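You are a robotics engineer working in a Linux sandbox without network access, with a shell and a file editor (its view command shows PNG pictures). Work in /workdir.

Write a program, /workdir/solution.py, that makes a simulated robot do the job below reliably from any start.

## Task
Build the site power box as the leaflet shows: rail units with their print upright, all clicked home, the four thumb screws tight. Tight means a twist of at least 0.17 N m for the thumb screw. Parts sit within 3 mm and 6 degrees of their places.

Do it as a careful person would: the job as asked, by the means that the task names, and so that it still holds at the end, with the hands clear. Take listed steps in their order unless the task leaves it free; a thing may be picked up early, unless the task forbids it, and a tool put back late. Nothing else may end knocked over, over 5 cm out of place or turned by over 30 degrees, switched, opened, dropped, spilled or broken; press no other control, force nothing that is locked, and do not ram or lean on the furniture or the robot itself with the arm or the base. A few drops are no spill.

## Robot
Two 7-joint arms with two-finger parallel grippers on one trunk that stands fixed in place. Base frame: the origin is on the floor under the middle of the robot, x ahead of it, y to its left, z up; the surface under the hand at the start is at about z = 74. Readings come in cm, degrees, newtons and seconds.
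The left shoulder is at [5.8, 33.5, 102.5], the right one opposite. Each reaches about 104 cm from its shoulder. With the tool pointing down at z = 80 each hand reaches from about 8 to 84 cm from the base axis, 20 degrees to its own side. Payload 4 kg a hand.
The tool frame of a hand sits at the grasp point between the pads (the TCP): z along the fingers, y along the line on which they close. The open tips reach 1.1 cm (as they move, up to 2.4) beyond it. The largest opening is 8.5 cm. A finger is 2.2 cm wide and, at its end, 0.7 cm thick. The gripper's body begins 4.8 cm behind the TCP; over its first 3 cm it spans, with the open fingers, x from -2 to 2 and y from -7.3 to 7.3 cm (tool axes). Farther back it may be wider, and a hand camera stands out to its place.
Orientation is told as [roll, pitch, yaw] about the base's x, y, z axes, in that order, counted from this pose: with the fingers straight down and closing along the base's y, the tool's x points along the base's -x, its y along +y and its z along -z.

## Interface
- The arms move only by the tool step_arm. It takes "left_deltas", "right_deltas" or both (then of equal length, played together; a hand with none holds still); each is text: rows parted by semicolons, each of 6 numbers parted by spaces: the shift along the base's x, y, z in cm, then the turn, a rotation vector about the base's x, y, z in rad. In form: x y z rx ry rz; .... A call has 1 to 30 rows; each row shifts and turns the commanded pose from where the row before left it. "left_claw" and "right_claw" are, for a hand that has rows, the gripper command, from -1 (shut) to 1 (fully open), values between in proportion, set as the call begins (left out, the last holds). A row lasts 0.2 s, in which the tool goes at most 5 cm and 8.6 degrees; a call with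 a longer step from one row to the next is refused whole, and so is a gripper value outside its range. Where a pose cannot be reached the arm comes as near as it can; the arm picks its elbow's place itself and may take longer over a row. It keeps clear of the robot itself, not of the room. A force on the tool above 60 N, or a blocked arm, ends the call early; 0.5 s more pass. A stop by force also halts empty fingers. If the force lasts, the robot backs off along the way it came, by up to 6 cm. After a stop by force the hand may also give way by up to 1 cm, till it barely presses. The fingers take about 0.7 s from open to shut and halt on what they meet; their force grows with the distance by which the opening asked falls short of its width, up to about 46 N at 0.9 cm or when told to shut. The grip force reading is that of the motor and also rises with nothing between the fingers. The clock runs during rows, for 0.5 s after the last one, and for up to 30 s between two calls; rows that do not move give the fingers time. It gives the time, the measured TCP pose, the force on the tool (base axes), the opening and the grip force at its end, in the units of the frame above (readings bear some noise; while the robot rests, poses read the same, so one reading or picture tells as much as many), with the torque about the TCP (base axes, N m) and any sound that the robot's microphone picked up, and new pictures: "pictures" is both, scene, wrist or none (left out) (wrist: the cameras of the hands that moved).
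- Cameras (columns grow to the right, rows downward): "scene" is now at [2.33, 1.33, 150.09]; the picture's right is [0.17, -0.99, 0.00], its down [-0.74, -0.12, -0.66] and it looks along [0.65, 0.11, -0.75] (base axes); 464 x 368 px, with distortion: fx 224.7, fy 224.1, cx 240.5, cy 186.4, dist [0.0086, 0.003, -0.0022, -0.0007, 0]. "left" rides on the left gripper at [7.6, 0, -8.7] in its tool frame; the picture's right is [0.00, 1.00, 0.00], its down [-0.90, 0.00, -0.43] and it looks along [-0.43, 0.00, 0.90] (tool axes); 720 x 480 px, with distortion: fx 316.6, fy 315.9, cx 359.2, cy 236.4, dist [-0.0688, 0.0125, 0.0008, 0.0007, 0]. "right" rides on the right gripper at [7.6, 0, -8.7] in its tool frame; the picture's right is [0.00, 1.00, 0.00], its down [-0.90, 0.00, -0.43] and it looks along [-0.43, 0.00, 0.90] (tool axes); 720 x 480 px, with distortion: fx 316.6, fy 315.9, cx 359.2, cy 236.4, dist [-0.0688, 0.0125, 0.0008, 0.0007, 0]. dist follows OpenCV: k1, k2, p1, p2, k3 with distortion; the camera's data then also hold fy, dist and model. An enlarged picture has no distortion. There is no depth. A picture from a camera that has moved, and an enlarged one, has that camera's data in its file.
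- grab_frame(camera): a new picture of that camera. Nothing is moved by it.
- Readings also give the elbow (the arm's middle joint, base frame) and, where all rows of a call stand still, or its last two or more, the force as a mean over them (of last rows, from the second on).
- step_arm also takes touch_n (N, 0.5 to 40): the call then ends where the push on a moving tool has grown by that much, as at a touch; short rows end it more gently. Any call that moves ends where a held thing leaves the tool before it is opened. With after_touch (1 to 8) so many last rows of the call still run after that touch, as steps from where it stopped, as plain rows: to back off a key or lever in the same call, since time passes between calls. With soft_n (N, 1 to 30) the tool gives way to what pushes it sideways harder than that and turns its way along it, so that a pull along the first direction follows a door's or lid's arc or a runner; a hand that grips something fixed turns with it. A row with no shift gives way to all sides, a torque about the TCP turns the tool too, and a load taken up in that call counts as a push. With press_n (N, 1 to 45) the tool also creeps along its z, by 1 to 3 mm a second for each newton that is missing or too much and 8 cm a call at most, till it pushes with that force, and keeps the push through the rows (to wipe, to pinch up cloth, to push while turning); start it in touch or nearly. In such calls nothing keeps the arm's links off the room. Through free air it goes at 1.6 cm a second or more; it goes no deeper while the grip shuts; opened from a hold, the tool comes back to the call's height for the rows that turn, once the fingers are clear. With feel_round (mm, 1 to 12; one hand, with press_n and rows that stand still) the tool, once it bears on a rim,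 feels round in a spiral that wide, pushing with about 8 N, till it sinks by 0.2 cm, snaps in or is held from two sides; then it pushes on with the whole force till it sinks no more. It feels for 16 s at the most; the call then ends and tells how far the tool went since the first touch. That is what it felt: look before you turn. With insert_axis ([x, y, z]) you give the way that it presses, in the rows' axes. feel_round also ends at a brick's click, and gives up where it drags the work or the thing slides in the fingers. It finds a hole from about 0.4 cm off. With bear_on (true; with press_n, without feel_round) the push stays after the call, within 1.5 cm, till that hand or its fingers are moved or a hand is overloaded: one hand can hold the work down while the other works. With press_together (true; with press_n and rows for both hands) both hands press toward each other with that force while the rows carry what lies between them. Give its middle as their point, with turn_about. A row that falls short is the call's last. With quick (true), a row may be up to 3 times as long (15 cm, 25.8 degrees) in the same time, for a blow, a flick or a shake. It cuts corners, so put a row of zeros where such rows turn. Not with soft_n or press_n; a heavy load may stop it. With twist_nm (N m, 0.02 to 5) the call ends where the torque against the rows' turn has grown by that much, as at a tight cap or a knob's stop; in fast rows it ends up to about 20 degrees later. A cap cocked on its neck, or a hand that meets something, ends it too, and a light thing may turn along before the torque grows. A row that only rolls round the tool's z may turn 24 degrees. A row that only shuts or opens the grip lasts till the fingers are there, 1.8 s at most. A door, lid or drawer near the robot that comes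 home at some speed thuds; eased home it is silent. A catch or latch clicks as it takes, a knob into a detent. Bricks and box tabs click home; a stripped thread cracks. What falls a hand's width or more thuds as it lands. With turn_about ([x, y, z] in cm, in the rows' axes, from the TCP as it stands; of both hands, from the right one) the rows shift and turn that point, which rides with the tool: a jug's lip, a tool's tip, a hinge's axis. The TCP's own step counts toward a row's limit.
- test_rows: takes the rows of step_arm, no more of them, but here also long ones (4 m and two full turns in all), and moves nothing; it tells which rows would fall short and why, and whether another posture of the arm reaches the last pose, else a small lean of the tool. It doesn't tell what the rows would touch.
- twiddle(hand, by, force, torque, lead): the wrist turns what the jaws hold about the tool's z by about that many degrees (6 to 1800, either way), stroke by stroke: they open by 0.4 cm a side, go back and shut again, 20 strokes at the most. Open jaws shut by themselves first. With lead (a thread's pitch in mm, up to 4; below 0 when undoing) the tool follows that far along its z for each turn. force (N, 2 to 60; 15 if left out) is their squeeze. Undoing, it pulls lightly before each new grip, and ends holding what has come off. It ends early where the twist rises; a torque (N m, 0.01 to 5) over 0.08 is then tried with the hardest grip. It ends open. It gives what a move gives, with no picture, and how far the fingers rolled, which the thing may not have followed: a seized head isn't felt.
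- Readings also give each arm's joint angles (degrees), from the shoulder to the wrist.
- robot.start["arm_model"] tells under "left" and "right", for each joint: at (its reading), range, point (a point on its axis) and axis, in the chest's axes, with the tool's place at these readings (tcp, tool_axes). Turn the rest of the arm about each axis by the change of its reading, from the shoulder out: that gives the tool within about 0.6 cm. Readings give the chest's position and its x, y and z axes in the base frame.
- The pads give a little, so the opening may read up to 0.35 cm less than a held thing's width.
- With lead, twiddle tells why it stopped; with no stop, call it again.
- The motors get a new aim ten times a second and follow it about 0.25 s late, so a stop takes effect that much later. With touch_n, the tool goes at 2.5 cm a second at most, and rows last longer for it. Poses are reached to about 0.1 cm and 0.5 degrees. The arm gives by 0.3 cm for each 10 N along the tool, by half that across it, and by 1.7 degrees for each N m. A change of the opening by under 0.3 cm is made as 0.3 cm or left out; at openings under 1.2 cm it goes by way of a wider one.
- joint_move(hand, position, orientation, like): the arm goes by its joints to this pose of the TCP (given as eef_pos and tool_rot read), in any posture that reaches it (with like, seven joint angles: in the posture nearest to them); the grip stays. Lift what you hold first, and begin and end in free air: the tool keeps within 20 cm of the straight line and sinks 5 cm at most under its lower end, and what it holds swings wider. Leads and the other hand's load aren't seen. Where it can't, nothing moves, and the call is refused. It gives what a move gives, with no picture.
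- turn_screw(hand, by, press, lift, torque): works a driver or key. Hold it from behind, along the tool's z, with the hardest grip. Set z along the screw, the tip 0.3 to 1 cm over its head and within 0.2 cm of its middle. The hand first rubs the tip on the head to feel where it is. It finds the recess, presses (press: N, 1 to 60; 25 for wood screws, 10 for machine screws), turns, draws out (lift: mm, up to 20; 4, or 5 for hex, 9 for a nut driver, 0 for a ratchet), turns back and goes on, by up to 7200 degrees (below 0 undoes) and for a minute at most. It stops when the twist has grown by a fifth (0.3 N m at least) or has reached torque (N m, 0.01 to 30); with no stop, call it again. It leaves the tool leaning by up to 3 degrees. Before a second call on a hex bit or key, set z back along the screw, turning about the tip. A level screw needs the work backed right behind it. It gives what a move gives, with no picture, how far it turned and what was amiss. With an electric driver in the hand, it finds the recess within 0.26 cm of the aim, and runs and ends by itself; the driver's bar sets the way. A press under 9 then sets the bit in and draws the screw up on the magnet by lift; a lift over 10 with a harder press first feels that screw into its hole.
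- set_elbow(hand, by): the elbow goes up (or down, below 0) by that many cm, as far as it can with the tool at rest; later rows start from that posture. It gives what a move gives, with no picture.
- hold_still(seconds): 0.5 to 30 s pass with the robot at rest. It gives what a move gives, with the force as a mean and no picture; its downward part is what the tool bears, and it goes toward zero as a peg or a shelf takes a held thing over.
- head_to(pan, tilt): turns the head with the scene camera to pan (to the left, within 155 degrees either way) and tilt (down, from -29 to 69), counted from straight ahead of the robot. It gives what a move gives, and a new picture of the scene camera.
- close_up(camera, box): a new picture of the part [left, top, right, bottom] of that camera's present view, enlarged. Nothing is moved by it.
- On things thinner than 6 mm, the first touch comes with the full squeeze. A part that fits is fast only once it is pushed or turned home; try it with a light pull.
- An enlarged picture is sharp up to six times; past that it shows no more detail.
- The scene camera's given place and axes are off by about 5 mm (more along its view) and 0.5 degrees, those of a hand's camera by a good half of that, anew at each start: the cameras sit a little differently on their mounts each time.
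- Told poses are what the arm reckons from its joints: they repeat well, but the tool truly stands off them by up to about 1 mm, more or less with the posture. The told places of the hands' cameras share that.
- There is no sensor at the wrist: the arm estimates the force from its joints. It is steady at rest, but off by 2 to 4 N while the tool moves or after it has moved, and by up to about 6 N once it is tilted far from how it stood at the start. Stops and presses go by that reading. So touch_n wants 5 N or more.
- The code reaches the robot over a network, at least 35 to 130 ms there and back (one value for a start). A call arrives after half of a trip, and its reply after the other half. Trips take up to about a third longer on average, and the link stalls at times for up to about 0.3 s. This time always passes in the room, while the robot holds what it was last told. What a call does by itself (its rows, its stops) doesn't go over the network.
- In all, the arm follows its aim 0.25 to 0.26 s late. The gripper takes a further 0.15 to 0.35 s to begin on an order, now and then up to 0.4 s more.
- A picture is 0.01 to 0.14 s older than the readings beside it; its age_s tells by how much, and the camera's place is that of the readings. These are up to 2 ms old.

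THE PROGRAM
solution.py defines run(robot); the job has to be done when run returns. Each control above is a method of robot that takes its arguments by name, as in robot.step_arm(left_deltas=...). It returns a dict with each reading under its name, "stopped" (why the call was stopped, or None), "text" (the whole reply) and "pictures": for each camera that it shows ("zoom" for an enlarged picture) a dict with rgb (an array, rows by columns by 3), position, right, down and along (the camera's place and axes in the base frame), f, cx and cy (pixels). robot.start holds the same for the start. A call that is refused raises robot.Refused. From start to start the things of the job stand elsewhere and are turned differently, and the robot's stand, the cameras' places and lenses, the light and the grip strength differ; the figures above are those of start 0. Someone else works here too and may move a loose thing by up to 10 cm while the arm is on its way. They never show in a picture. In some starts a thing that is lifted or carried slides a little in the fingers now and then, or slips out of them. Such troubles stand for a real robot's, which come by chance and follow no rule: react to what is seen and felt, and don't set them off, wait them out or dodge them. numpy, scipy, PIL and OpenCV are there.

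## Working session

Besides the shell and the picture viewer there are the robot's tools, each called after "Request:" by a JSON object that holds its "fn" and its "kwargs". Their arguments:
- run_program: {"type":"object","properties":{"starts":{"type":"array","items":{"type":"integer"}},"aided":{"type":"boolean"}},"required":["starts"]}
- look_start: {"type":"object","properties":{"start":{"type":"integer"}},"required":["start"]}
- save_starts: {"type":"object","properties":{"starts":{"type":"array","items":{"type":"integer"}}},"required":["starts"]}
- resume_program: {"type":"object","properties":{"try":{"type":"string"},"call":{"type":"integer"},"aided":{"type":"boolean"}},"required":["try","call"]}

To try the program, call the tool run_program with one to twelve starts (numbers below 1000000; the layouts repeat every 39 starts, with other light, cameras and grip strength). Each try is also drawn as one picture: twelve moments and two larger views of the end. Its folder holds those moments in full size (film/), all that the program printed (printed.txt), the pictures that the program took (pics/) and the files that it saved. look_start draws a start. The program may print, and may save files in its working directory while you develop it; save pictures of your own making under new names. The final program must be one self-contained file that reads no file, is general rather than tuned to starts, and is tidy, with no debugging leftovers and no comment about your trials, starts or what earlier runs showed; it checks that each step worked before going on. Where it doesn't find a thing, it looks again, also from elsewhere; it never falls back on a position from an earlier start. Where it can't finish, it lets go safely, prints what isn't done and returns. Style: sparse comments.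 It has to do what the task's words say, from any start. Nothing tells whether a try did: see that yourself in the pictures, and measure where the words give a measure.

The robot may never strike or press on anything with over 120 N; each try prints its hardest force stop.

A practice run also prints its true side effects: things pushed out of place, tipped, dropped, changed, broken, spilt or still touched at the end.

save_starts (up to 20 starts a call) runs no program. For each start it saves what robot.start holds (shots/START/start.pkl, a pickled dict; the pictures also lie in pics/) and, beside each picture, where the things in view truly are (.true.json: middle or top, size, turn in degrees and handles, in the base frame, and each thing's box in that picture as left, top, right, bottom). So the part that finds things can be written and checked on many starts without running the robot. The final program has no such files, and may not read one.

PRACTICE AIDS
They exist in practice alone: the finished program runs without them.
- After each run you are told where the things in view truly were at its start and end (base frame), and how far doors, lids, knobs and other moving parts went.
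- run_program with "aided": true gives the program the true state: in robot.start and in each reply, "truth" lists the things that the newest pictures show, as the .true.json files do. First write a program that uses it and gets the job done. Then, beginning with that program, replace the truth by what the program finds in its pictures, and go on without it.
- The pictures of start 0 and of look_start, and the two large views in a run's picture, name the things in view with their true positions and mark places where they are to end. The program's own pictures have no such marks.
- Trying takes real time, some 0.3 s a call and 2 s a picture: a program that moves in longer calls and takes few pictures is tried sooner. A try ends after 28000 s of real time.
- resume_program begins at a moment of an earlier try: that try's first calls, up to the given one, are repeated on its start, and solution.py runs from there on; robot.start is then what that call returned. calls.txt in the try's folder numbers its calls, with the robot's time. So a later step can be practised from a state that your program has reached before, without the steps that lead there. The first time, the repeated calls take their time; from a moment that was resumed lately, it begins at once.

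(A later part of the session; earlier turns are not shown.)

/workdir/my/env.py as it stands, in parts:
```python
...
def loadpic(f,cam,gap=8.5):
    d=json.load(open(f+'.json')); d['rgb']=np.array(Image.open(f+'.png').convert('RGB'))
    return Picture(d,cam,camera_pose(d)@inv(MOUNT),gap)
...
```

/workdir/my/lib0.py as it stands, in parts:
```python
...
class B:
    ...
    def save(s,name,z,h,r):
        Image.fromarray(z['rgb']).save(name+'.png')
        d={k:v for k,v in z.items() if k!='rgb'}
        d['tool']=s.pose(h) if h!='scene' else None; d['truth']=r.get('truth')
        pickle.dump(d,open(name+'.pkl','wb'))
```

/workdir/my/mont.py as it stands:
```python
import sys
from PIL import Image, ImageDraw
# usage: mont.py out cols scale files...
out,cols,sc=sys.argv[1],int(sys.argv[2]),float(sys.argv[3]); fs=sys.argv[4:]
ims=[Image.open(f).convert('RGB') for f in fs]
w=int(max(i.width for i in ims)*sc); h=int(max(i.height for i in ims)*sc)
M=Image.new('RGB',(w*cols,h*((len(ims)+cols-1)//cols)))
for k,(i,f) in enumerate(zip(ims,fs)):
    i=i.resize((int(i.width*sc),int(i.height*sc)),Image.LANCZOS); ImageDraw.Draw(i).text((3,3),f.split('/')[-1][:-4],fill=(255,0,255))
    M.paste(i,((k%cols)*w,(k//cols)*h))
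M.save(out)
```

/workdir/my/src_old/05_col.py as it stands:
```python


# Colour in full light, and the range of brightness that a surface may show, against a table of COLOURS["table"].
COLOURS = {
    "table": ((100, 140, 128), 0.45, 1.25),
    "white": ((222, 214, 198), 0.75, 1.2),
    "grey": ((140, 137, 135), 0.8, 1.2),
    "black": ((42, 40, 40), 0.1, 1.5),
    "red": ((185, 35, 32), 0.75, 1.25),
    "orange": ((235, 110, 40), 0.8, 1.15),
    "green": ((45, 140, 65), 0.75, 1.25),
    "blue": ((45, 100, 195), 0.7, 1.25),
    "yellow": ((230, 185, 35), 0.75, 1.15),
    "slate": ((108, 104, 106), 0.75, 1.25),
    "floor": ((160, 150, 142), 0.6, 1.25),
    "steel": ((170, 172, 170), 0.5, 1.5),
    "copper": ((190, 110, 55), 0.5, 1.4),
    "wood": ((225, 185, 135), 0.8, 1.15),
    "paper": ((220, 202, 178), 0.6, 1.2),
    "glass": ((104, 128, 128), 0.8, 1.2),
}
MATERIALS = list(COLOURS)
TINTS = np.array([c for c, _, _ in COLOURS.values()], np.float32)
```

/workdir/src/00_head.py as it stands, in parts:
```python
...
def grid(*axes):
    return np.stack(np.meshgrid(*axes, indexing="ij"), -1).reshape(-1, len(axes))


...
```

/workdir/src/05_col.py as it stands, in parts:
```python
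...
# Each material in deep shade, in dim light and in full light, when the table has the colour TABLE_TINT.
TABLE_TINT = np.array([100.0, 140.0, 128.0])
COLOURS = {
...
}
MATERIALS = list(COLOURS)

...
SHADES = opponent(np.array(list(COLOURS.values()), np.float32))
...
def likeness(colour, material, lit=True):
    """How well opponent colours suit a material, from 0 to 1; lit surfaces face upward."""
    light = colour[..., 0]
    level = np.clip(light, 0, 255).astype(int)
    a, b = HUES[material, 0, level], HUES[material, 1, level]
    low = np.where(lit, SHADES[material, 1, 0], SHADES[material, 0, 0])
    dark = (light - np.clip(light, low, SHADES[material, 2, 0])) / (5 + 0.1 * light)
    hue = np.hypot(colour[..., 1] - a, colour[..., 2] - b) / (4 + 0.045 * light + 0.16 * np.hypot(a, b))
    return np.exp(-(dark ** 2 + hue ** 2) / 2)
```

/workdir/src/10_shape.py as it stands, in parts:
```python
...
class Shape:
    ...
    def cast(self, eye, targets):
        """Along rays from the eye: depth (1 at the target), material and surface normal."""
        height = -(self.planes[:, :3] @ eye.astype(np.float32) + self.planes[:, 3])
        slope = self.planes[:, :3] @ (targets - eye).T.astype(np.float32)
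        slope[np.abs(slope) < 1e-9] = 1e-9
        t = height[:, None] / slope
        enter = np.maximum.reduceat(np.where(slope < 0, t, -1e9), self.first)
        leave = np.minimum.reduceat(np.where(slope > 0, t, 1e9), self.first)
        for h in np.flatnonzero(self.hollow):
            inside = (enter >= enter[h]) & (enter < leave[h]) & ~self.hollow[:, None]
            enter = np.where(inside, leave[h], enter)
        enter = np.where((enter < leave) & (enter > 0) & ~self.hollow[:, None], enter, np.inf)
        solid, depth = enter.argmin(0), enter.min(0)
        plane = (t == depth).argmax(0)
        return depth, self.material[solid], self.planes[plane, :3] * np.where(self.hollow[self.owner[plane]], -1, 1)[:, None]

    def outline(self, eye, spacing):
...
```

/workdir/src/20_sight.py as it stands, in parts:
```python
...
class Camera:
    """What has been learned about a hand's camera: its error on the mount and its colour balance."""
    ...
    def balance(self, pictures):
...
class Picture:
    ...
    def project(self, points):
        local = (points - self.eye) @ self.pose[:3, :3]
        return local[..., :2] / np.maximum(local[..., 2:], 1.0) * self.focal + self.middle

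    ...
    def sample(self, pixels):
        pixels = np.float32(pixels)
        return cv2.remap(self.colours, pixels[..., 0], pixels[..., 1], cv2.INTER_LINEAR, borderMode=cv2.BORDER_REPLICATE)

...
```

```bash
cd /workdir; cat my/src_old/40_arm.py my/t4.py; ls runs; ls runs/008_start3 runs/008_start3/pics
```

```text
# ---------------------------------------------------------------- arms

class Kinematics:
    UPPER, FORE = 42.08, 31.43
    SWIVELS = np.arange(-45.0, 61.0, 15.0)

    def __init__(self, start, hand):
        model = start["arm_model"][hand]
        points = np.array(model["point"]) + start["chest position"]
        self.side = 1 if hand == "left" else -1
        self.signs = np.array([-self.side, 1, self.side, 1, self.side, 1, self.side])
        self.shoulder = np.r_[points[0, :2], points[1, 2]]
        self.hand = np.linalg.norm(np.subtract(model["tcp"], model["point"][5]))
        self.limits = np.array(model["range"])
        self.flange = np.eye(3)
        self.flange = self.chain(model["at"])[0][:3, :3].T @ np.array(model["tool_axes"]).T

    def chain(self, joints):
        """Tool pose, and each joint's axis and place."""
        frame, place, axes, places = np.eye(3), self.shoulder, [], []
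        for k, length in enumerate((0, 0, self.UPPER, 0, self.FORE, 0, self.hand)):
            axes.append(self.signs[k] * frame[:, 1 if k % 2 else 2])
            places.append(place)
            frame = frame @ turn("y" if k % 2 else "z", self.signs[k] * joints[k])
            place = place + length * frame[:, 2]
        return pose(place, frame @ self.flange), np.array(axes), np.array(places)

    def margin(self, joints):
        return np.minimum(joints - self.limits[:, 0], self.limits[:, 1] - joints)

    def solve(self, tools):
        """Best elbow-up posture for each tool pose, and its strain (inf when out of reach)."""
        tools = np.asarray(tools)
        reach = (tools[..., :3, 3] - self.hand * tools[..., :3, 2] - self.shoulder)[..., None, :]
        span = np.linalg.norm(reach, axis=-1, keepdims=True)
        out = reach / span
        along = (self.UPPER ** 2 - self.FORE ** 2 + span ** 2) / (2 * span)
        aside = unit(np.cross(Z, out))
        swivel = np.radians(self.SWIVELS)[:, None]
        bend = np.cos(swivel) * np.cross(out, aside) + self.side * np.sin(swivel) * aside
        elbow = along * out + np.sqrt(np.maximum(self.UPPER ** 2 - along ** 2, 0)) * bend

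        def polar(v):
            return np.degrees(np.arctan2(v[..., 1], v[..., 0])), np.degrees(np.arccos(np.clip(unit(v)[..., 2], -1, 1)))

        j1, j2 = polar(elbow)
        frame = turn("z", j1) @ turn("y", j2)
        j3, j4 = polar(np.einsum("...ji,...j->...i", frame, reach - elbow))
        wrist = np.swapaxes(frame @ turn("z", j3) @ turn("y", j4), -1, -2) @ tools[..., None, :3, :3] @ self.flange.T
        j5, j6 = polar(wrist[..., 2])
        j7 = np.degrees(np.arctan2(wrist[..., 2, 1], -wrist[..., 2, 0]))
        joints = np.stack([j1, j2, j3, j4, j5, j6, j7], -1) * self.signs
        margin = self.margin(joints)[..., [0, 1, 2, 4, 5, 6]].min(-1)
        slack = self.UPPER + self.FORE - span[..., 0]
        strain = (((self.SWIVELS - 7) / 45) ** 2 + (np.maximum(25 - margin, 0) / 12) ** 2
                  + (np.maximum(25 - j6, 0) / 12) ** 2 + (np.maximum(4 - slack, 0) / 2) ** 2)
        strain[(margin < 5) | (slack < 0.8) | (j4 > 138) | (j6 < 8)] = np.inf
        best = strain.argmin(-1)[..., None]
        return np.take_along_axis(joints, best[..., None], -2)[..., 0, :], np.take_along_axis(strain, best, -1)[..., 0]

    def strain(self, tools):
        return self.solve(tools)[1]

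    def follow(self, joints, path):
        """Posture after following the path with least joint motion, or None if a joint runs out."""
        joints = np.array(joints, float)
        for goal in path:
            for _ in range(3):
                tool, axes, places = self.chain(joints)
                jacobian = np.r_[np.cross(axes, tool[:3, 3] - places).T / 100, axes.T]
                error = np.r_[(goal[:3, 3] - tool[:3, 3]) / 100, rotvec(goal[:3, :3] @ tool[:3, :3].T)]
                joints += np.degrees(jacobian.T @ np.linalg.solve(jacobian @ jacobian.T + 1e-5 * np.eye(6), error))
            if self.margin(joints).min() < 1 or np.linalg.norm(error) > 0.01:
                return None
        return joints


def glide(a, b, extra_turns=0, step=4.8, turn_step=8.3):
    """Poses from a to b; the roll about the tool axis may go the long way round."""
    axis = np.cross(a[:3, 2], b[:3, 2])
    swing = unit(axis) * np.arctan2(np.linalg.norm(axis), a[:3, 2] @ b[:3, 2])
    roll = heading((spin(swing) @ a[:3, :3]).T @ b[:3, :3]) + 360 * extra_turns
    n = int(max(1, np.ceil(distance(a, b) / step), np.ceil(np.hypot(np.degrees(np.linalg.norm(swing)), roll) / turn_step)))
    t = np.arange(1, n + 1)[:, None] / n
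    return list(pose(a[:3, 3] + t * (b[:3, 3] - a[:3, 3]), spin(t * swing) @ a[:3, :3] @ turn("z", t[:, 0] * roll)))


class Arm:
    def __init__(self, robot, name, readings):
        self.robot, self.name, self.readings = robot, name, readings
        self.kin = Kinematics(robot.start, name)
        self.aim = self.tool
        self.mount = inv(self.tool) @ camera_pose(robot.start["pictures"][name])
        self.correction = np.eye(4)

    def reading(self, key):
        return np.array(self.readings[f"{self.name}_{key}"], float)

    @property
    def tool(self):
        return pose(self.reading("eef_pos"), Rotation.from_euler("xyz", self.reading("tool_rot"), degrees=True).as_matrix() @ DOWN)

    @property
    def gap(self):
        return float(self.reading("finger_gap"))

    def call(self, control, **arguments):
        reply = getattr(self.robot, control)(**arguments)
        self.readings.update(reply)
        return reply

    def run(self, path, opening=None, **options):
        """Plays tool poses as rows; returns the last reply."""
        claw = {} if opening is None else {f"{self.name}_claw": float(np.clip(opening / 4.26 - 1, -1, 1))}
        for first in range(0, len(path), 30):
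            rows = []
            for goal in path[first:first + 30]:
                row = np.r_[goal[:3, 3] - self.aim[:3, 3], rotvec(goal[:3, :3] @ self.aim[:3, :3].T)]
                rows.append(" ".join(f"{v:.5f}" for v in row))
                self.aim = goal
            reply = self.call("step_arm", **{f"{self.name}_deltas": ";".join(rows)}, **claw, **options)
            if reply["stopped"] or "press_n" in options or "soft_n" in options:
                self.aim = self.tool
            if reply["stopped"]:
                break
        return reply

    def line(self, goal, step=4.8, **options):
        return self.run(glide(self.aim, goal, step=step), **options)

    def grip(self, opening):
        self.run([self.aim], opening=opening)

    def swing(self, goal):
        joints, strain = self.kin.solve(goal)
        like = {"like": joints.round(1).tolist()} if np.isfinite(strain) else {}
        euler = Rotation.from_matrix(goal[:3, :3] @ DOWN).as_euler("xyz", degrees=True)
        self.call("joint_move", hand=self.name, position=goal[:3, 3].tolist(), orientation=euler.tolist(), **like)
        self.aim = goal
import time,pickle
from PIL import Image
dbg=[]
def table_frame(pic):
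    cam=camera_pose(pic)
    xs,ys=np.arange(0,141.),np.arange(-110,111.)
    P=np.stack(np.broadcast_arrays(xs[:,None],ys[None,:],TABLE_Z),-1).reshape(-1,3)
    q=apply(inv(cam),P); K=np.array([[pic['f'],0,pic['cx']],[0,pic['fy'],pic['cy']],[0,0,1.]])
    uv=cv2.projectPoints(q,np.zeros(3),np.zeros(3),K,np.array(pic['dist'],float))[0].reshape(len(xs),len(ys),2).astype(np.float32)
    im=cv2.remap(pic['rgb'],uv[...,0],uv[...,1],cv2.INTER_LINEAR).astype(np.float32)+5
    r,g,b=np.log(im).transpose(2,0,1)
    c=np.stack([g-r,b-r],-1); mid=c[35:95,60:170].reshape(-1,2); mid=mid[(mid[:,0]>0.12)&(mid[:,0]>mid[:,1]-0.15)]
    ref=np.median(mid[mid[:,1]>np.median(mid[:,1])],0)
    teal=np.exp(-(np.linalg.norm(c-ref,axis=-1)/0.15)**4).astype(np.float32)
    dbg.append(teal)
    sc=cv2.boxFilter(teal,-1,(130,70),normalize=False,borderType=cv2.BORDER_CONSTANT)
    i,j=np.unravel_index(sc.argmax(),sc.shape)
    return xs[i]-0.5,ys[j]-0.5
def run(robot):
    w0=time.time()
    rd=dict(robot.start); A={h:Arm(robot,h,rd) for h in HANDS}
    cx,cy=table_frame(robot.start['pictures']['scene']); print('table',cx,cy)
    def go(a,T):
        best=None
        for ex in (0,1,-1):
            path=glide(a.aim,T,ex); q=a.kin.follow(a.reading('joint angles'),path)
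            if q is not None and (best is None or len(path)<len(best[0])): best=path,q
        t0=rd['time_s']
        if best is None: print('swing'); a.swing(T)
        else:
            r=a.run(best[0]); print('rows',len(best[0]),'dt %.1f'%(rd['time_s']-t0),r['stopped'],'dq',np.round(a.reading('joint angles')-best[1]),np.round(a.reading('joint angles')),'err %.2f %.2f'%(distance(a.tool,T),angle(a.tool,T)))
    def look(a,c,yaw):
        R=turn('z',yaw)@turn('y',25.5)@DOWN
        for back in range(0,30):
            T=pose(np.array(c)-[back,0,0]-R@a.mount[:3,3],R)
            if a.kin.strain(T)<3: break
        go(a,T); r=robot.close_up(camera=a.name,box=[150,10,570,290])
        if 'truth' in r: pickle.dump(r['truth'],open('truth%d.pkl'%len(shots),'wb'))
        shots.append(1)
    shots=[]
    for a in A.values(): a.line(pose([a.aim[0,3],a.aim[1,3],109],DOWN))
    L,R=A['left'],A['right']
    go(L,pose([40,45,109],turn('z',180)@DOWN))
    for x,y in [(-28,-44),(-2,-44),(-2,-17),(-28,-17)]: look(R,[cx+x,cy+y,120],180)
    go(R,pose([35,-45,109],turn('z',180)@DOWN))
    for x,y in [(-28,42),(-2,42),(-2,12),(-28,12)]: look(L,[cx+x,cy+y,120],180)
    go(L,pose([35,45,109],turn('z',180)@DOWN))
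    robot.grab_frame(camera='scene')
    print('real',time.time()-w0,w0)
003_start0
004_start0
005_start0
006_start29
007_start29
008_start0
008_start10
008_start16
008_start21
008_start27
008_start3
008_start38
008_start7
runs/008_start3:
calls.txt
film
film.png
pics
printed.txt
solution.py

runs/008_start3/pics:
000_left.json
000_left.png
000_right.json
000_right.png
000_scene.json
000_scene.png
007_zoom.json
007_zoom.png
009_zoom.json
009_zoom.png
012_zoom.json
012_zoom.png
014_zoom.json
014_zoom.png
018_zoom.json
018_zoom.png
020_zoom.json
020_zoom.png
023_zoom.json
023_zoom.png
025_zoom.json
025_zoom.png
027_scene.json
027_scene.png
```

```bash
cd /workdir
python my/mont.py my/m.png 3 0.9 runs/008_start3/pics/*_zoom.png runs/008_start3/pics/000_scene.png
```

```text
(no output)
```

View /workdir/my/m.png

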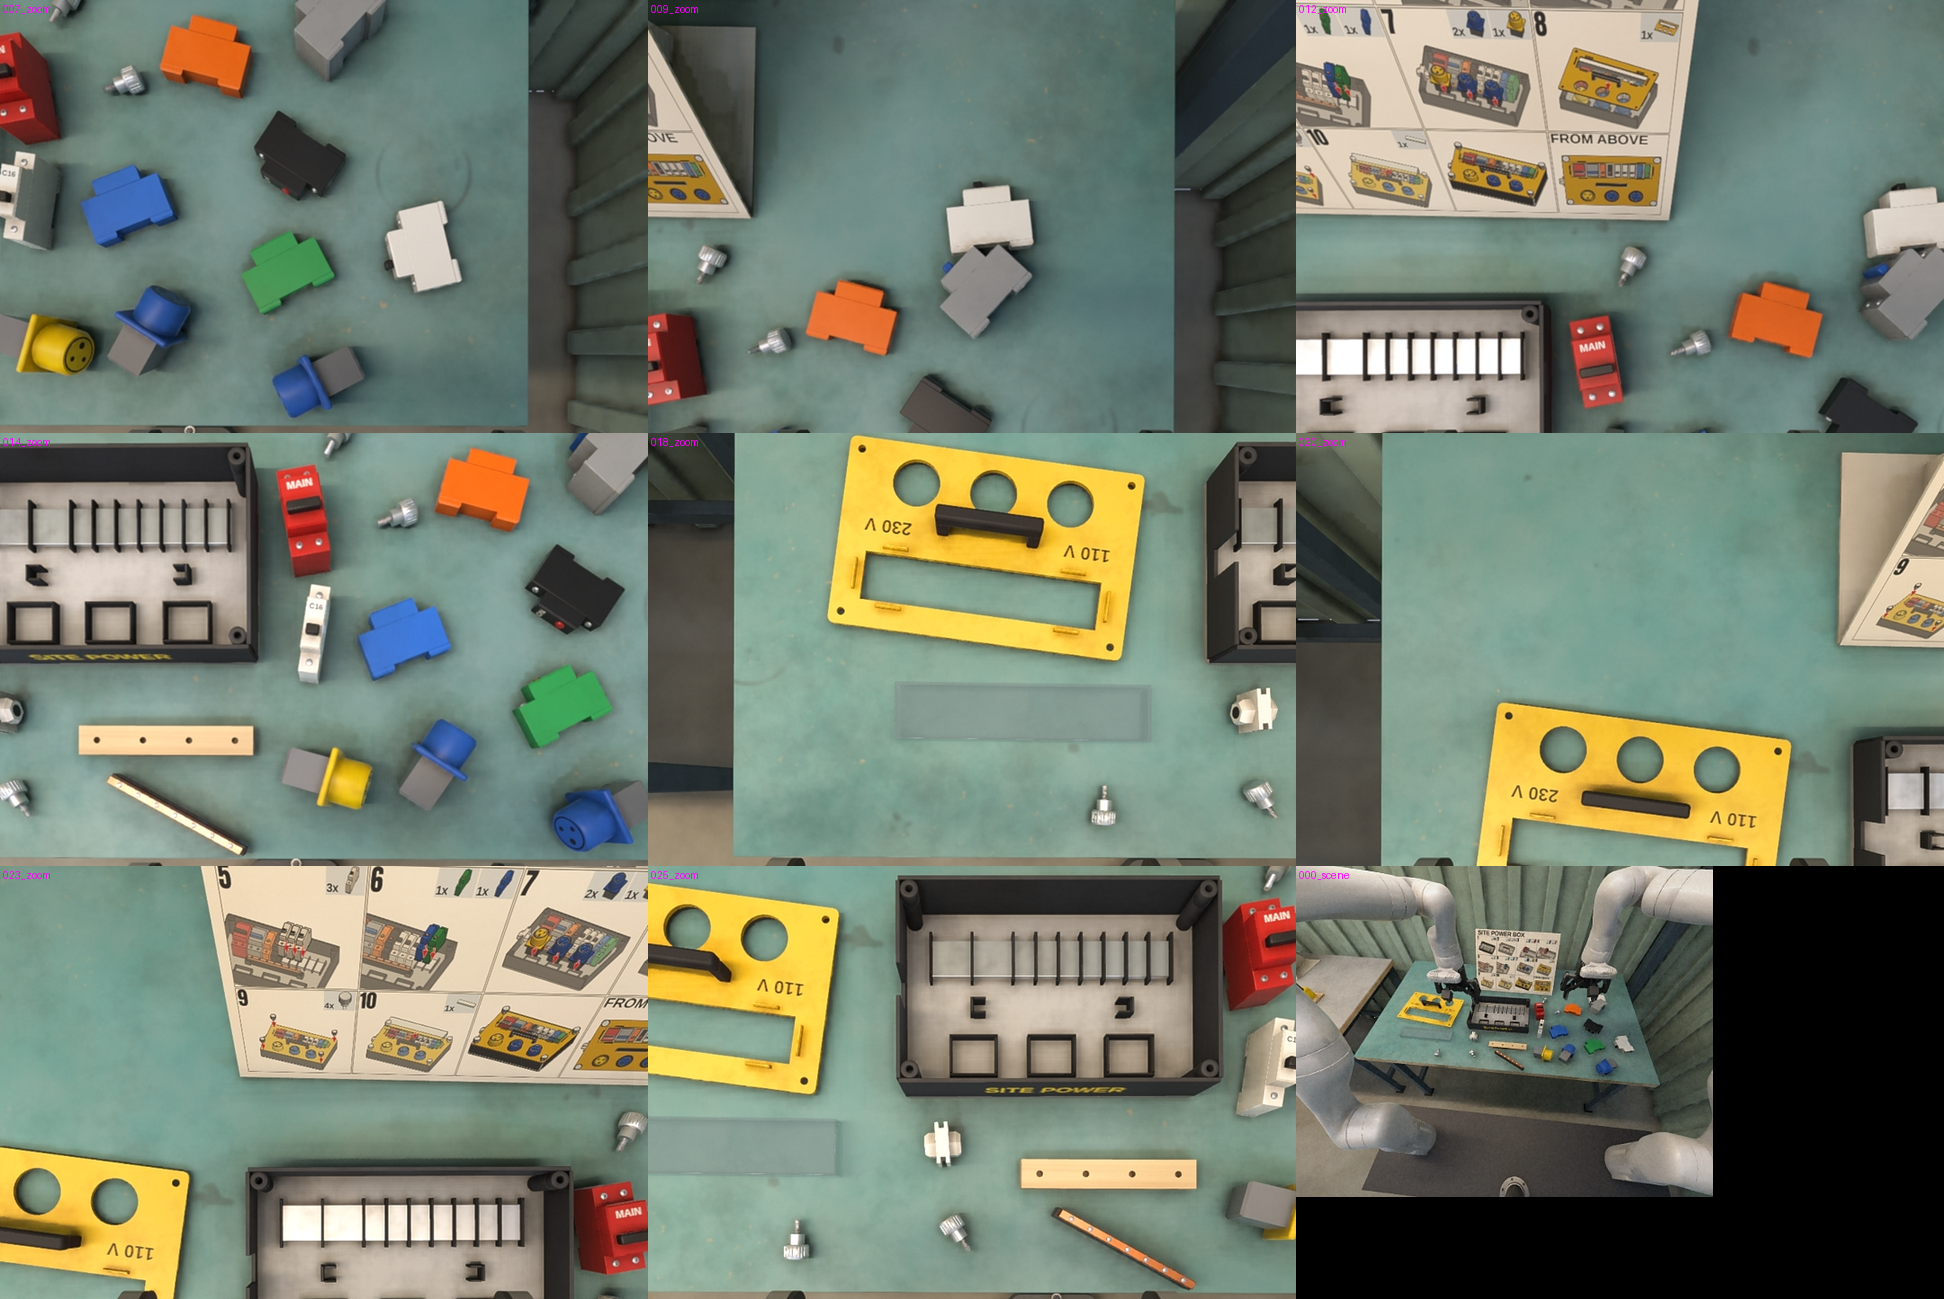

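```bash
cd /workdir; python - <<'E'
import re
s=open('src/10_shape.py').read()
s=s.replace("""        plane = (t == depth).argmax(0)
        return depth, self.material[solid], self.planes[plane, :3] * np.where(self.hollow[self.owner[plane]], -1, 1)[:, None]
""","""        sign = np.where(self.hollow[self.owner], -1, 1)[:, None]
        plane = ((t == depth) & (slope * sign < 0)).argmax(0)
        return depth, self.material[solid], (self.planes[:, :3] * sign)[plane]
""")
open('src/10_shape.py','w').write(s)
s=open('src/05_col.py').read()
a=s.index('TABLE_TINT ='); b=s.index('MATERIALS =')
s=s[:a]+'''TABLE_TINT = np.array([108.0, 140.0, 133.0])
COLOURS = {
    "table": ((34, 48, 46), (68, 88, 83), (136, 172, 163)),
    "glass": ((75, 85, 88), (86, 100, 104), (145, 162, 168)),
    "white": ((69, 76, 74), (195, 192, 182), (255, 255, 247)),
    "grey": ((48, 50, 49), (122, 124, 122), (190, 190, 187)),
    "slate": ((36, 42, 43), (82, 86, 85), (150, 150, 147)),
    "black": ((8, 8, 8), (15, 15, 15), (80, 78, 74)),
    "floor": ((55, 55, 52), (92, 90, 86), (238, 230, 212)),
    "steel": ((55, 60, 57), (95, 96, 94), (255, 255, 255)),
    "paper": ((78, 73, 63), (180, 170, 155), (255, 246, 224)),
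    "wood": ((75, 58, 36), (200, 170, 128), (255, 235, 182)),
    "copper": ((65, 38, 15), (130, 75, 35), (255, 200, 135)),
    "brass": ((60, 50, 20), (120, 100, 40), (230, 195, 90)),
    "red": ((55, 18, 15), (160, 34, 30), (230, 68, 58)),
    "orange": ((100, 42, 12), (215, 97, 27), (255, 135, 52)),
    "yellow": ((55, 48, 6), (168, 136, 20), (255, 215, 60)),
    "green": ((16, 52, 24), (44, 130, 66), (80, 188, 102)),
    "blue": ((18, 37, 72), (38, 75, 142), (78, 132, 222)),
}
'''+s[b:]
open('src/05_col.py','w').write(s)
E
time python my/p2.py; python my/p3.py
```

```text
0 [0.99 1.02 1.05] [-0.06  0.11 -0.61] [ 0.15  0.15 -0.12]
0 [0.77 0.79 0.82] [ 0.07 -0.09 -0.01] [0.02 0.08 0.2 ]
3 [1.01 1.06 1.07] [-0.01 -0.04 -0.21] [-0.17  0.   -0.06]
3 [0.84 0.88 0.92] [-0.07  0.03  0.11] [ 0.07  0.44 -0.08]
7 [1.14 1.14 1.14] [ 0.01 -0.11 -0.05] [-0.39  0.23 -0.12]
7 [0.99 0.97 0.98] [-0.01  0.06  0.28] [ 0.04 -0.54  0.05]
10 [1.2  1.23 1.24] [ 0.03 -0.06 -0.15] [-0.37  0.02 -0.33]
10 [0.95 0.91 0.89] [-0.03 -0.03  0.68] [ 0.09  0.28 -0.39]
16 [1.02 1.08 1.1 ] [0.04 0.01 0.31] [-0.01 -0.17 -0.39]
16 [0.9  0.91 0.95] [ 0.03 -0.12 -0.35] [ 0.06 -0.27  0.31]
21 [0.99 1.05 1.1 ] [-0.    0.01 -0.34] [-0.02  0.01  0.08]
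21 [0.91 0.97 1.03] [-0.03  0.01 -0.47] [0.07 0.14 0.06]
27 [1.06 1.11 1.15] [ 0.12  0.03 -0.4 ] [ 0.1  -0.4  -0.12]
27 [1.06 1.08 1.13] [-0.01  0.09 -0.29] [ 0.01  0.16 -0.24]
38 [1.05 1.07 1.08] [-0.    0.   -0.27] [ 0.11 -0.04  0.21]
38 [0.88 0.92 0.96] [0.02 0.01 0.51] [-0.1  -0.06 -0.08]
table 655516 [(77, 99, 92), (107, 139, 132), (130, 165, 157)]
white 11157 [(69, 80, 76), (115, 124, 117), (215, 212, 201), (235, 235, 225), (262, 261, 249)]
grey 5972 [(48, 49, 48), (70, 81, 81), (131, 132, 130), (154, 155, 153), (187, 187, 184)]
slate 3088 [(35, 44, 45), (66, 68, 65), (88, 91, 91), (117, 119, 119), (148, 147, 143)]
black 25942 [(18, 18, 17), (32, 32, 32), (30, 31, 30), (43, 44, 44), (83, 80, 75)]
floor 118295 [(70, 69, 61), (156, 150, 141), (234, 227, 209)]
steel 7869 [(130, 132, 127), (172, 173, 166), (275, 276, 271)]
paper 35327 [(59, 63, 57), (177, 167, 151)]
wood 4462 [(106, 84, 51), (224, 193, 145), (256, 232, 179)]
copper 2 []
red 7991 [(59, 20, 16), (84, 28, 25), (167, 36, 31), (207, 50, 43), (228, 94, 84)]
orange 4538 [(108, 44, 12), (145, 64, 21), (221, 100, 28), (245, 112, 31), (267, 145, 79)]
yellow 44479 [(54, 46, 5), (149, 121, 11), (168, 131, 37), (220, 181, 54), (245, 200, 62)]
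green 4507 [(17, 55, 25), (23, 72, 37), (47, 138, 70), (60, 160, 84), (89, 186, 104)]
blue 5525 [(18, 39, 75), (32, 68, 128), (39, 76, 144), (51, 110, 205), (108, 144, 221)]
real	1m9.153s
user	1m33.438s
sys	0m0.470s
```

View /workdir/my/m.png

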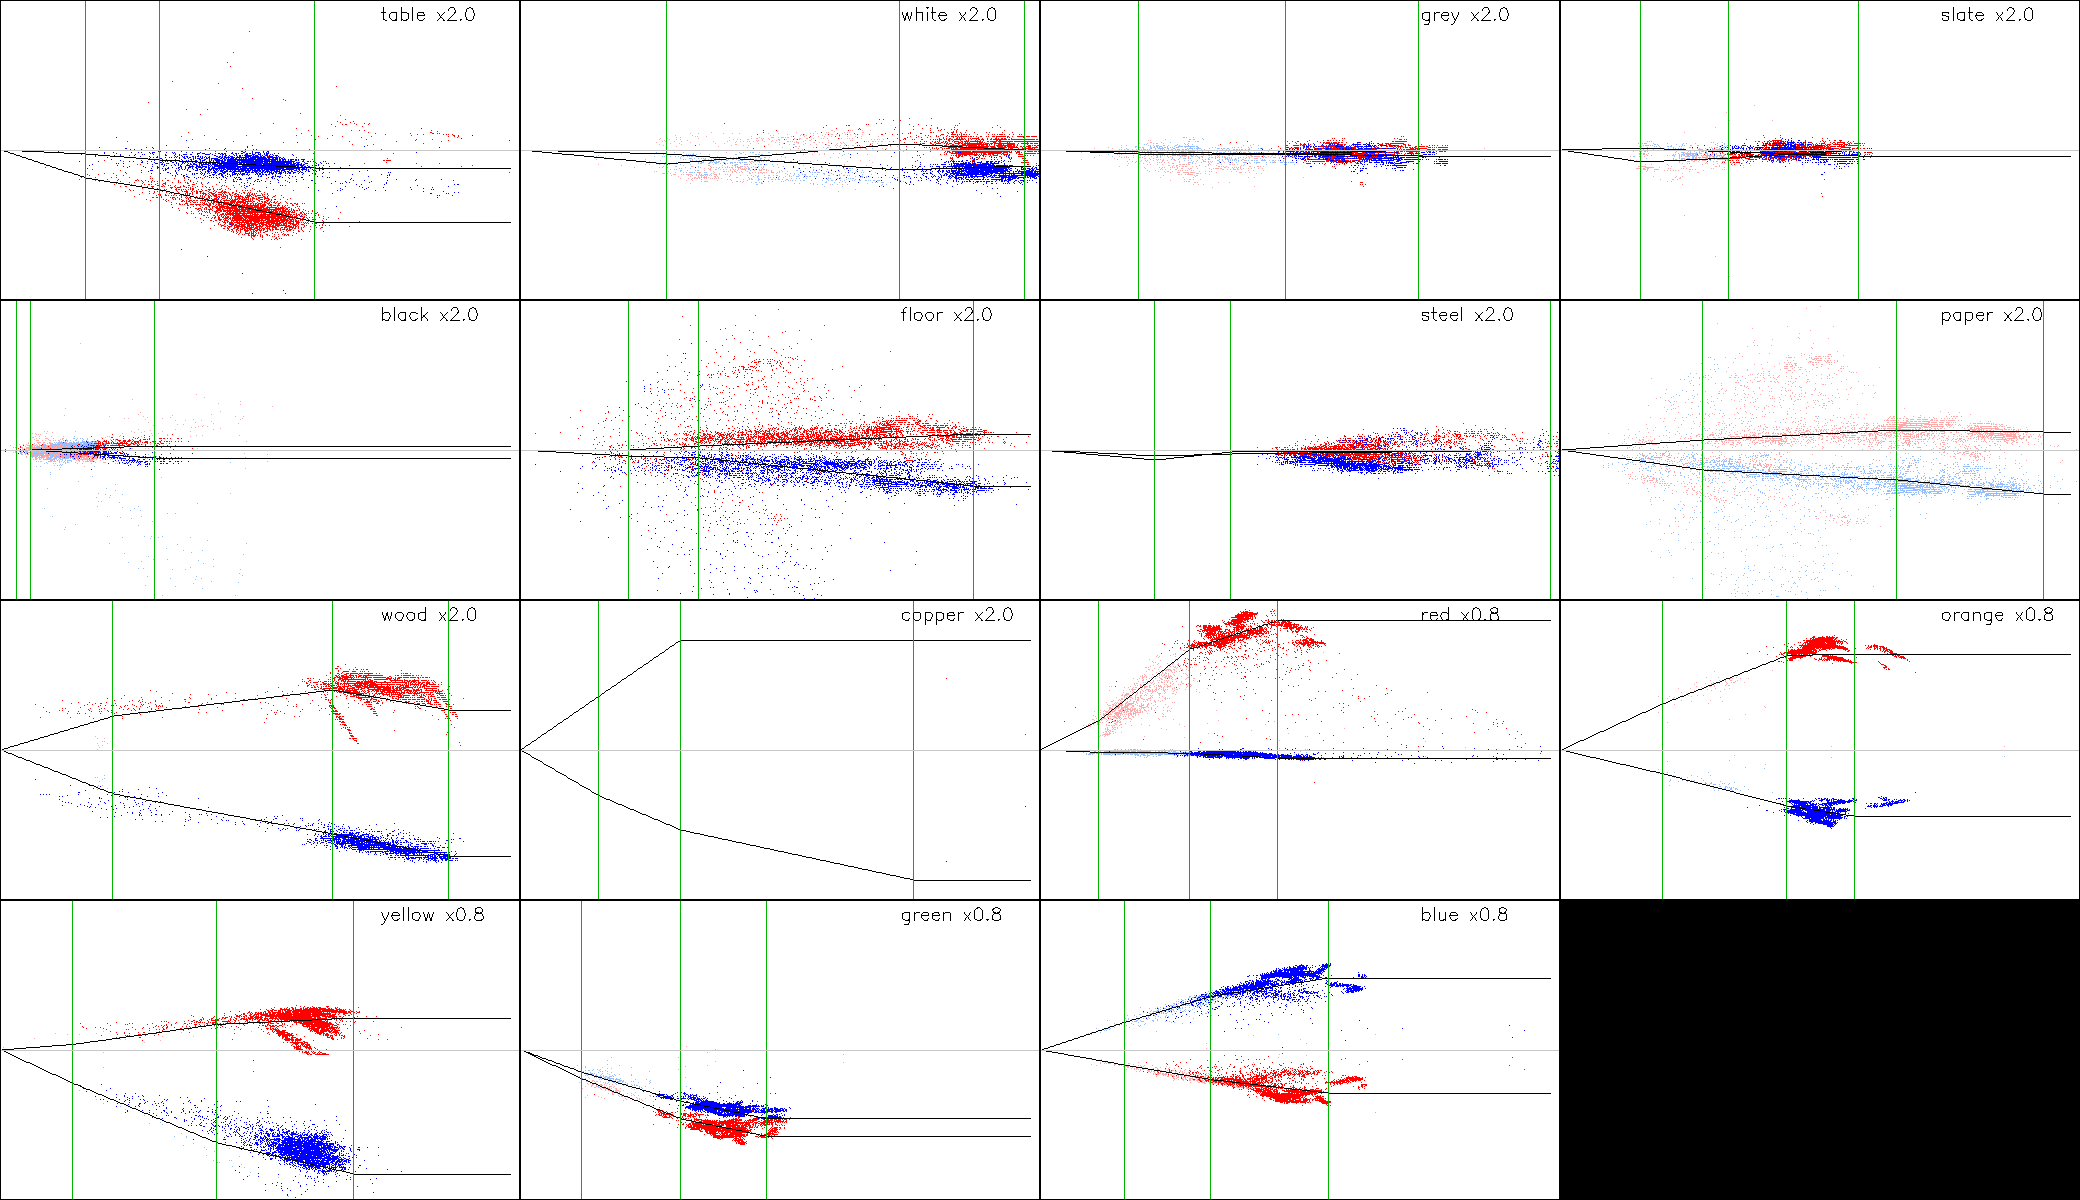

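```bash
cd /workdir; python - <<'E'
s=open('src/05_col.py').read()
s=s.replace("""    dark = (light - np.clip(light, low, SHADES[material, 2, 0])) / (5 + 0.1 * light)
    hue = np.hypot(colour[..., 1] - a, colour[..., 2] - b) / (4 + 0.045 * light + 0.16 * np.hypot(a, b))
""","""    vivid = 0.16 * np.hypot(a, b)
    dark = (light - np.clip(light, low, SHADES[material, 2, 0])) / (5 + 0.1 * light + vivid)
    hue = np.hypot(colour[..., 1] - a, colour[..., 2] - b) / (4 + 0.04 * light + vivid)
""")
s=s.replace('"wood": ((75, 58, 36), (200, 170, 128), (255, 235, 182))','"wood": ((75, 58, 36), (200, 168, 125), (265, 235, 182))')
s=s.replace('"paper": ((78, 73, 63), (180, 170, 155), (255, 246, 224))','"paper": ((78, 73, 63), (180, 168, 152), (260, 246, 224))')
s=s.replace('"orange": ((100, 42, 12), (215, 97, 27), (255, 135, 52))','"orange": ((100, 42, 12), (215, 97, 27), (265, 132, 48))')
s=s.replace('"yellow": ((55, 48, 6), (168, 136, 20), (255, 215, 60))','"yellow": ((55, 48, 6), (168, 136, 28), (255, 212, 65))')
open('src/05_col.py','w').write(s)
E
time python my/p1.py 3
```

```text
case               [62.8 13.8 76.7] up1.0 sup 0.95 n 1816 sc 436 | power box ca 0 0.2 t 2.4 0.7 [(0.95, 436), (0.93, 273), (0.12, 106)]
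cover              [64.6 50.1 76.2] up1.0 sup 0.92 n 856 sc 234 | power box co 0 0.2 t 1.5 0.2 [(0.92, 234), (0.95, 138), (0.0, 0)]
leaflet            [90.7 10.7 87.3] up1.0 sup 0.65 n 257 sc 505 | power box ca 0 30.0 t 2.6 0.1 [(0.65, 505), (0.62, 472), (0.13, 17)]
screw holder       [45.7  8.1 74.8] up1.0 sup 0.99 n 159 sc 43 | copper busba 0 7.4 t 0.5 0.0 [(0.99, 43), (1.0, 42), (0.0, 0)]
yellow outlet      [42.1 -7.8 76.6] up0.2 sup 0.84 n 199 sc 22 | yellow site  80 0.2 t 1.9 0.1 [(0.83, 22), (0.84, 22), (0.77, 21)]
blue outlet        [ 38.7 -33.7  76.6] up0.2 sup 0.83 n 156 sc 31 | blue site ou 80 0.2 t 1.8 0.1 [(0.83, 31), (0.7, 29), (0.85, 27)]
blue outlet        [ 43.4 -18.   76.6] up0.2 sup 0.85 n 227 sc 27 | blue site ou 80 0.1 t 1.5 0.1 [(0.85, 27), (0.81, 26), (0.36, 24)]
main switch        [66.4 -5.5 77.4] up1.0 sup 0.93 n 223 sc 22 | main switch 0 0.1 t 0.9 0.1 [(0.76, 32), (0.55, 31), (0.93, 22)]
earth leakage trip [ 73.6 -35.   75.8] up-0.0 sup 0.94 n 57 sc 28 | earth leakag 90 0.2 t 1.2 0.1 [(0.86, 30), (0.94, 28), (0.44, 26)]
surge arrester     [ 70.8 -23.1  74.9] up0.0 sup 0.98 n 135 sc 38 | surge arrest 90 0.1 t 0.5 0.1 [(0.91, 40), (0.98, 38), (0.29, 32)]
supply lamp        [ 60.2 -31.5  74.9] up0.0 sup 0.83 n 83 sc 22 | supply lamp 90 0.3 t 1.1 0.1 [(0.83, 22), (0.18, 20), (0.16, 20)]
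circuit breaker    [ 51.4 -43.7  74.9] up-0.0 sup 0.86 n 132 sc 37 | circuit brea 90 0.2 t 1.2 0.1 [(0.86, 37), (0.83, 36), (0.77, 34)]
circuit breaker    [ 80.7 -36.2  74.9] up0.0 sup 0.83 n 129 sc 36 | circuit brea 90 0.2 t 1.2 0.1 [(0.83, 36), (0.77, 34), (0.45, 24)]
circuit breaker    [ 94.2 -10.9  74.9] up-0.0 sup 0.38 n 115 sc 19 | surge arrest 90 26.3 t 1.2 0.1 [(0.38, 19), (0.38, 18), (0.24, 13)]
neutral block      [ 56.1 -15.1  74.9] up0.0 sup 0.85 n 115 sc 43 | neutral bloc 90 0.1 t 0.5 0.1 [(0.85, 43), (0.74, 35), (0.31, 29)]
earth block        [ 49.5 -30.5  74.9] up-0.0 sup 0.99 n 138 sc 36 | earth block 90 0.1 t 0.5 0.1 [(0.99, 36), (0.93, 32), (0.27, 17)]
busbar             [38.5  6.7 75.3] up1.0 sup 0.94 n 217 sc 4 | copper busba 0 0.1 t 0.3 0.0 [(0.94, 4), (0.0, 0)]
cable gland        [48.5 24.2 75.7] up1.0 sup 1.00 n 95 sc 6 | cable gland 0 0.1 t 0.4 0.1 [(0.42, 7), (1.0, 6), (0.95, 5)]
window             [45.2  2.8 75.2] up1.0 sup 0.00 n 0 sc 0 | copper busba 0 7.7 t 0.7 0.0 [(0.0, 0), (0.0, 0), (0.45, -2)]
thumb screw        [75.6 -8.2 75.2] up0.0 sup 0.81 n 37 sc 2 | main switch 0 9.7 t 0.5 0.1 [(0.81, 2), (0.75, 2), (0.77, 2)]
thumb screw        [59.1 -6.9 75.9] up-1.0 sup 0.77 n 44 sc 2 | circuit brea 0 3.7 t 0.5 0.0 [(0.75, 2), (0.77, 2), (0.78, 2)]
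thumb screw        [39.9 22.7 75.2] up-0.0 sup 0.88 n 62 sc 2 | cable gland 0 8.8 t 0.5 0.0 [(0.75, 2), (0.88, 2), (0.79, 2)]
thumb screw        [39.4 38.8 75.2] up-0.0 sup 0.75 n 61 sc 2 | cable gland 0 17.3 t 0.5 0.0 [(0.75, 2), (0.48, 2), (0.79, 2)]
[1.01 1.06 1.07] [-0.02 -0.03 -0.21] [-0.14 -0.02 -0.06] 1.4791347980499268
[0.84 0.88 0.92] [-0.08  0.04  0.1 ] [ 0.04  0.43 -0.08] 1.3890764713287354
real	0m30.891s
user	0m38.398s
sys	0m0.177s
```

```bash
cd /workdir; cat > my/p4.py <<'E'
exec(open('/workdir/my/env.py').read())
ims=[]
for s in (0,3,7,10,16,21,27,38):
    z=sorted(glob.glob(f'/workdir/runs/008_start{s}/pics/*_zoom.png')); cams=[Camera(),Camera()]
    pics=[loadpic(f[:-4],cams[i//4]) for i,f in enumerate(z)]
    for i,c in enumerate(cams): c.balance(pics[4*i:4*i+4])
    # ortho mosaic
    xs=np.arange(105,20,-.2); ys=np.arange(75,-65,-.2); P=np.c_[grid(xs,ys),np.full(len(xs)*len(ys),75.2)]
    best=np.full(len(P),9.); out=np.zeros((len(P),3),np.float32)
    for p in pics:
        u=p.project(P); e=np.abs(u/p.size-.5).max(1); c=p.sample(u.reshape(len(xs),len(ys),2)).reshape(-1,3); k=(e<best)&(e<.5); out[k]=c[k]; best[k]=e[k]
    out=cv2.GaussianBlur(out.reshape(len(xs),len(ys),3),(0,0),1); L=out[...,0]+5
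    v=np.stack([128+(out[...,1]/L+.25)*600,out[...,0]*.8,128+(out[...,2]/L+.05)*1200],-1)
    ims.append(np.clip(v,0,255).astype(np.uint8))
Image.fromarray(np.vstack([np.hstack((ims+[ims[0]*0])[i:i+3]) for i in (0,3,6)])).save('/workdir/my/m.png')
E
python my/p4.py
```

```text
(no output)
```

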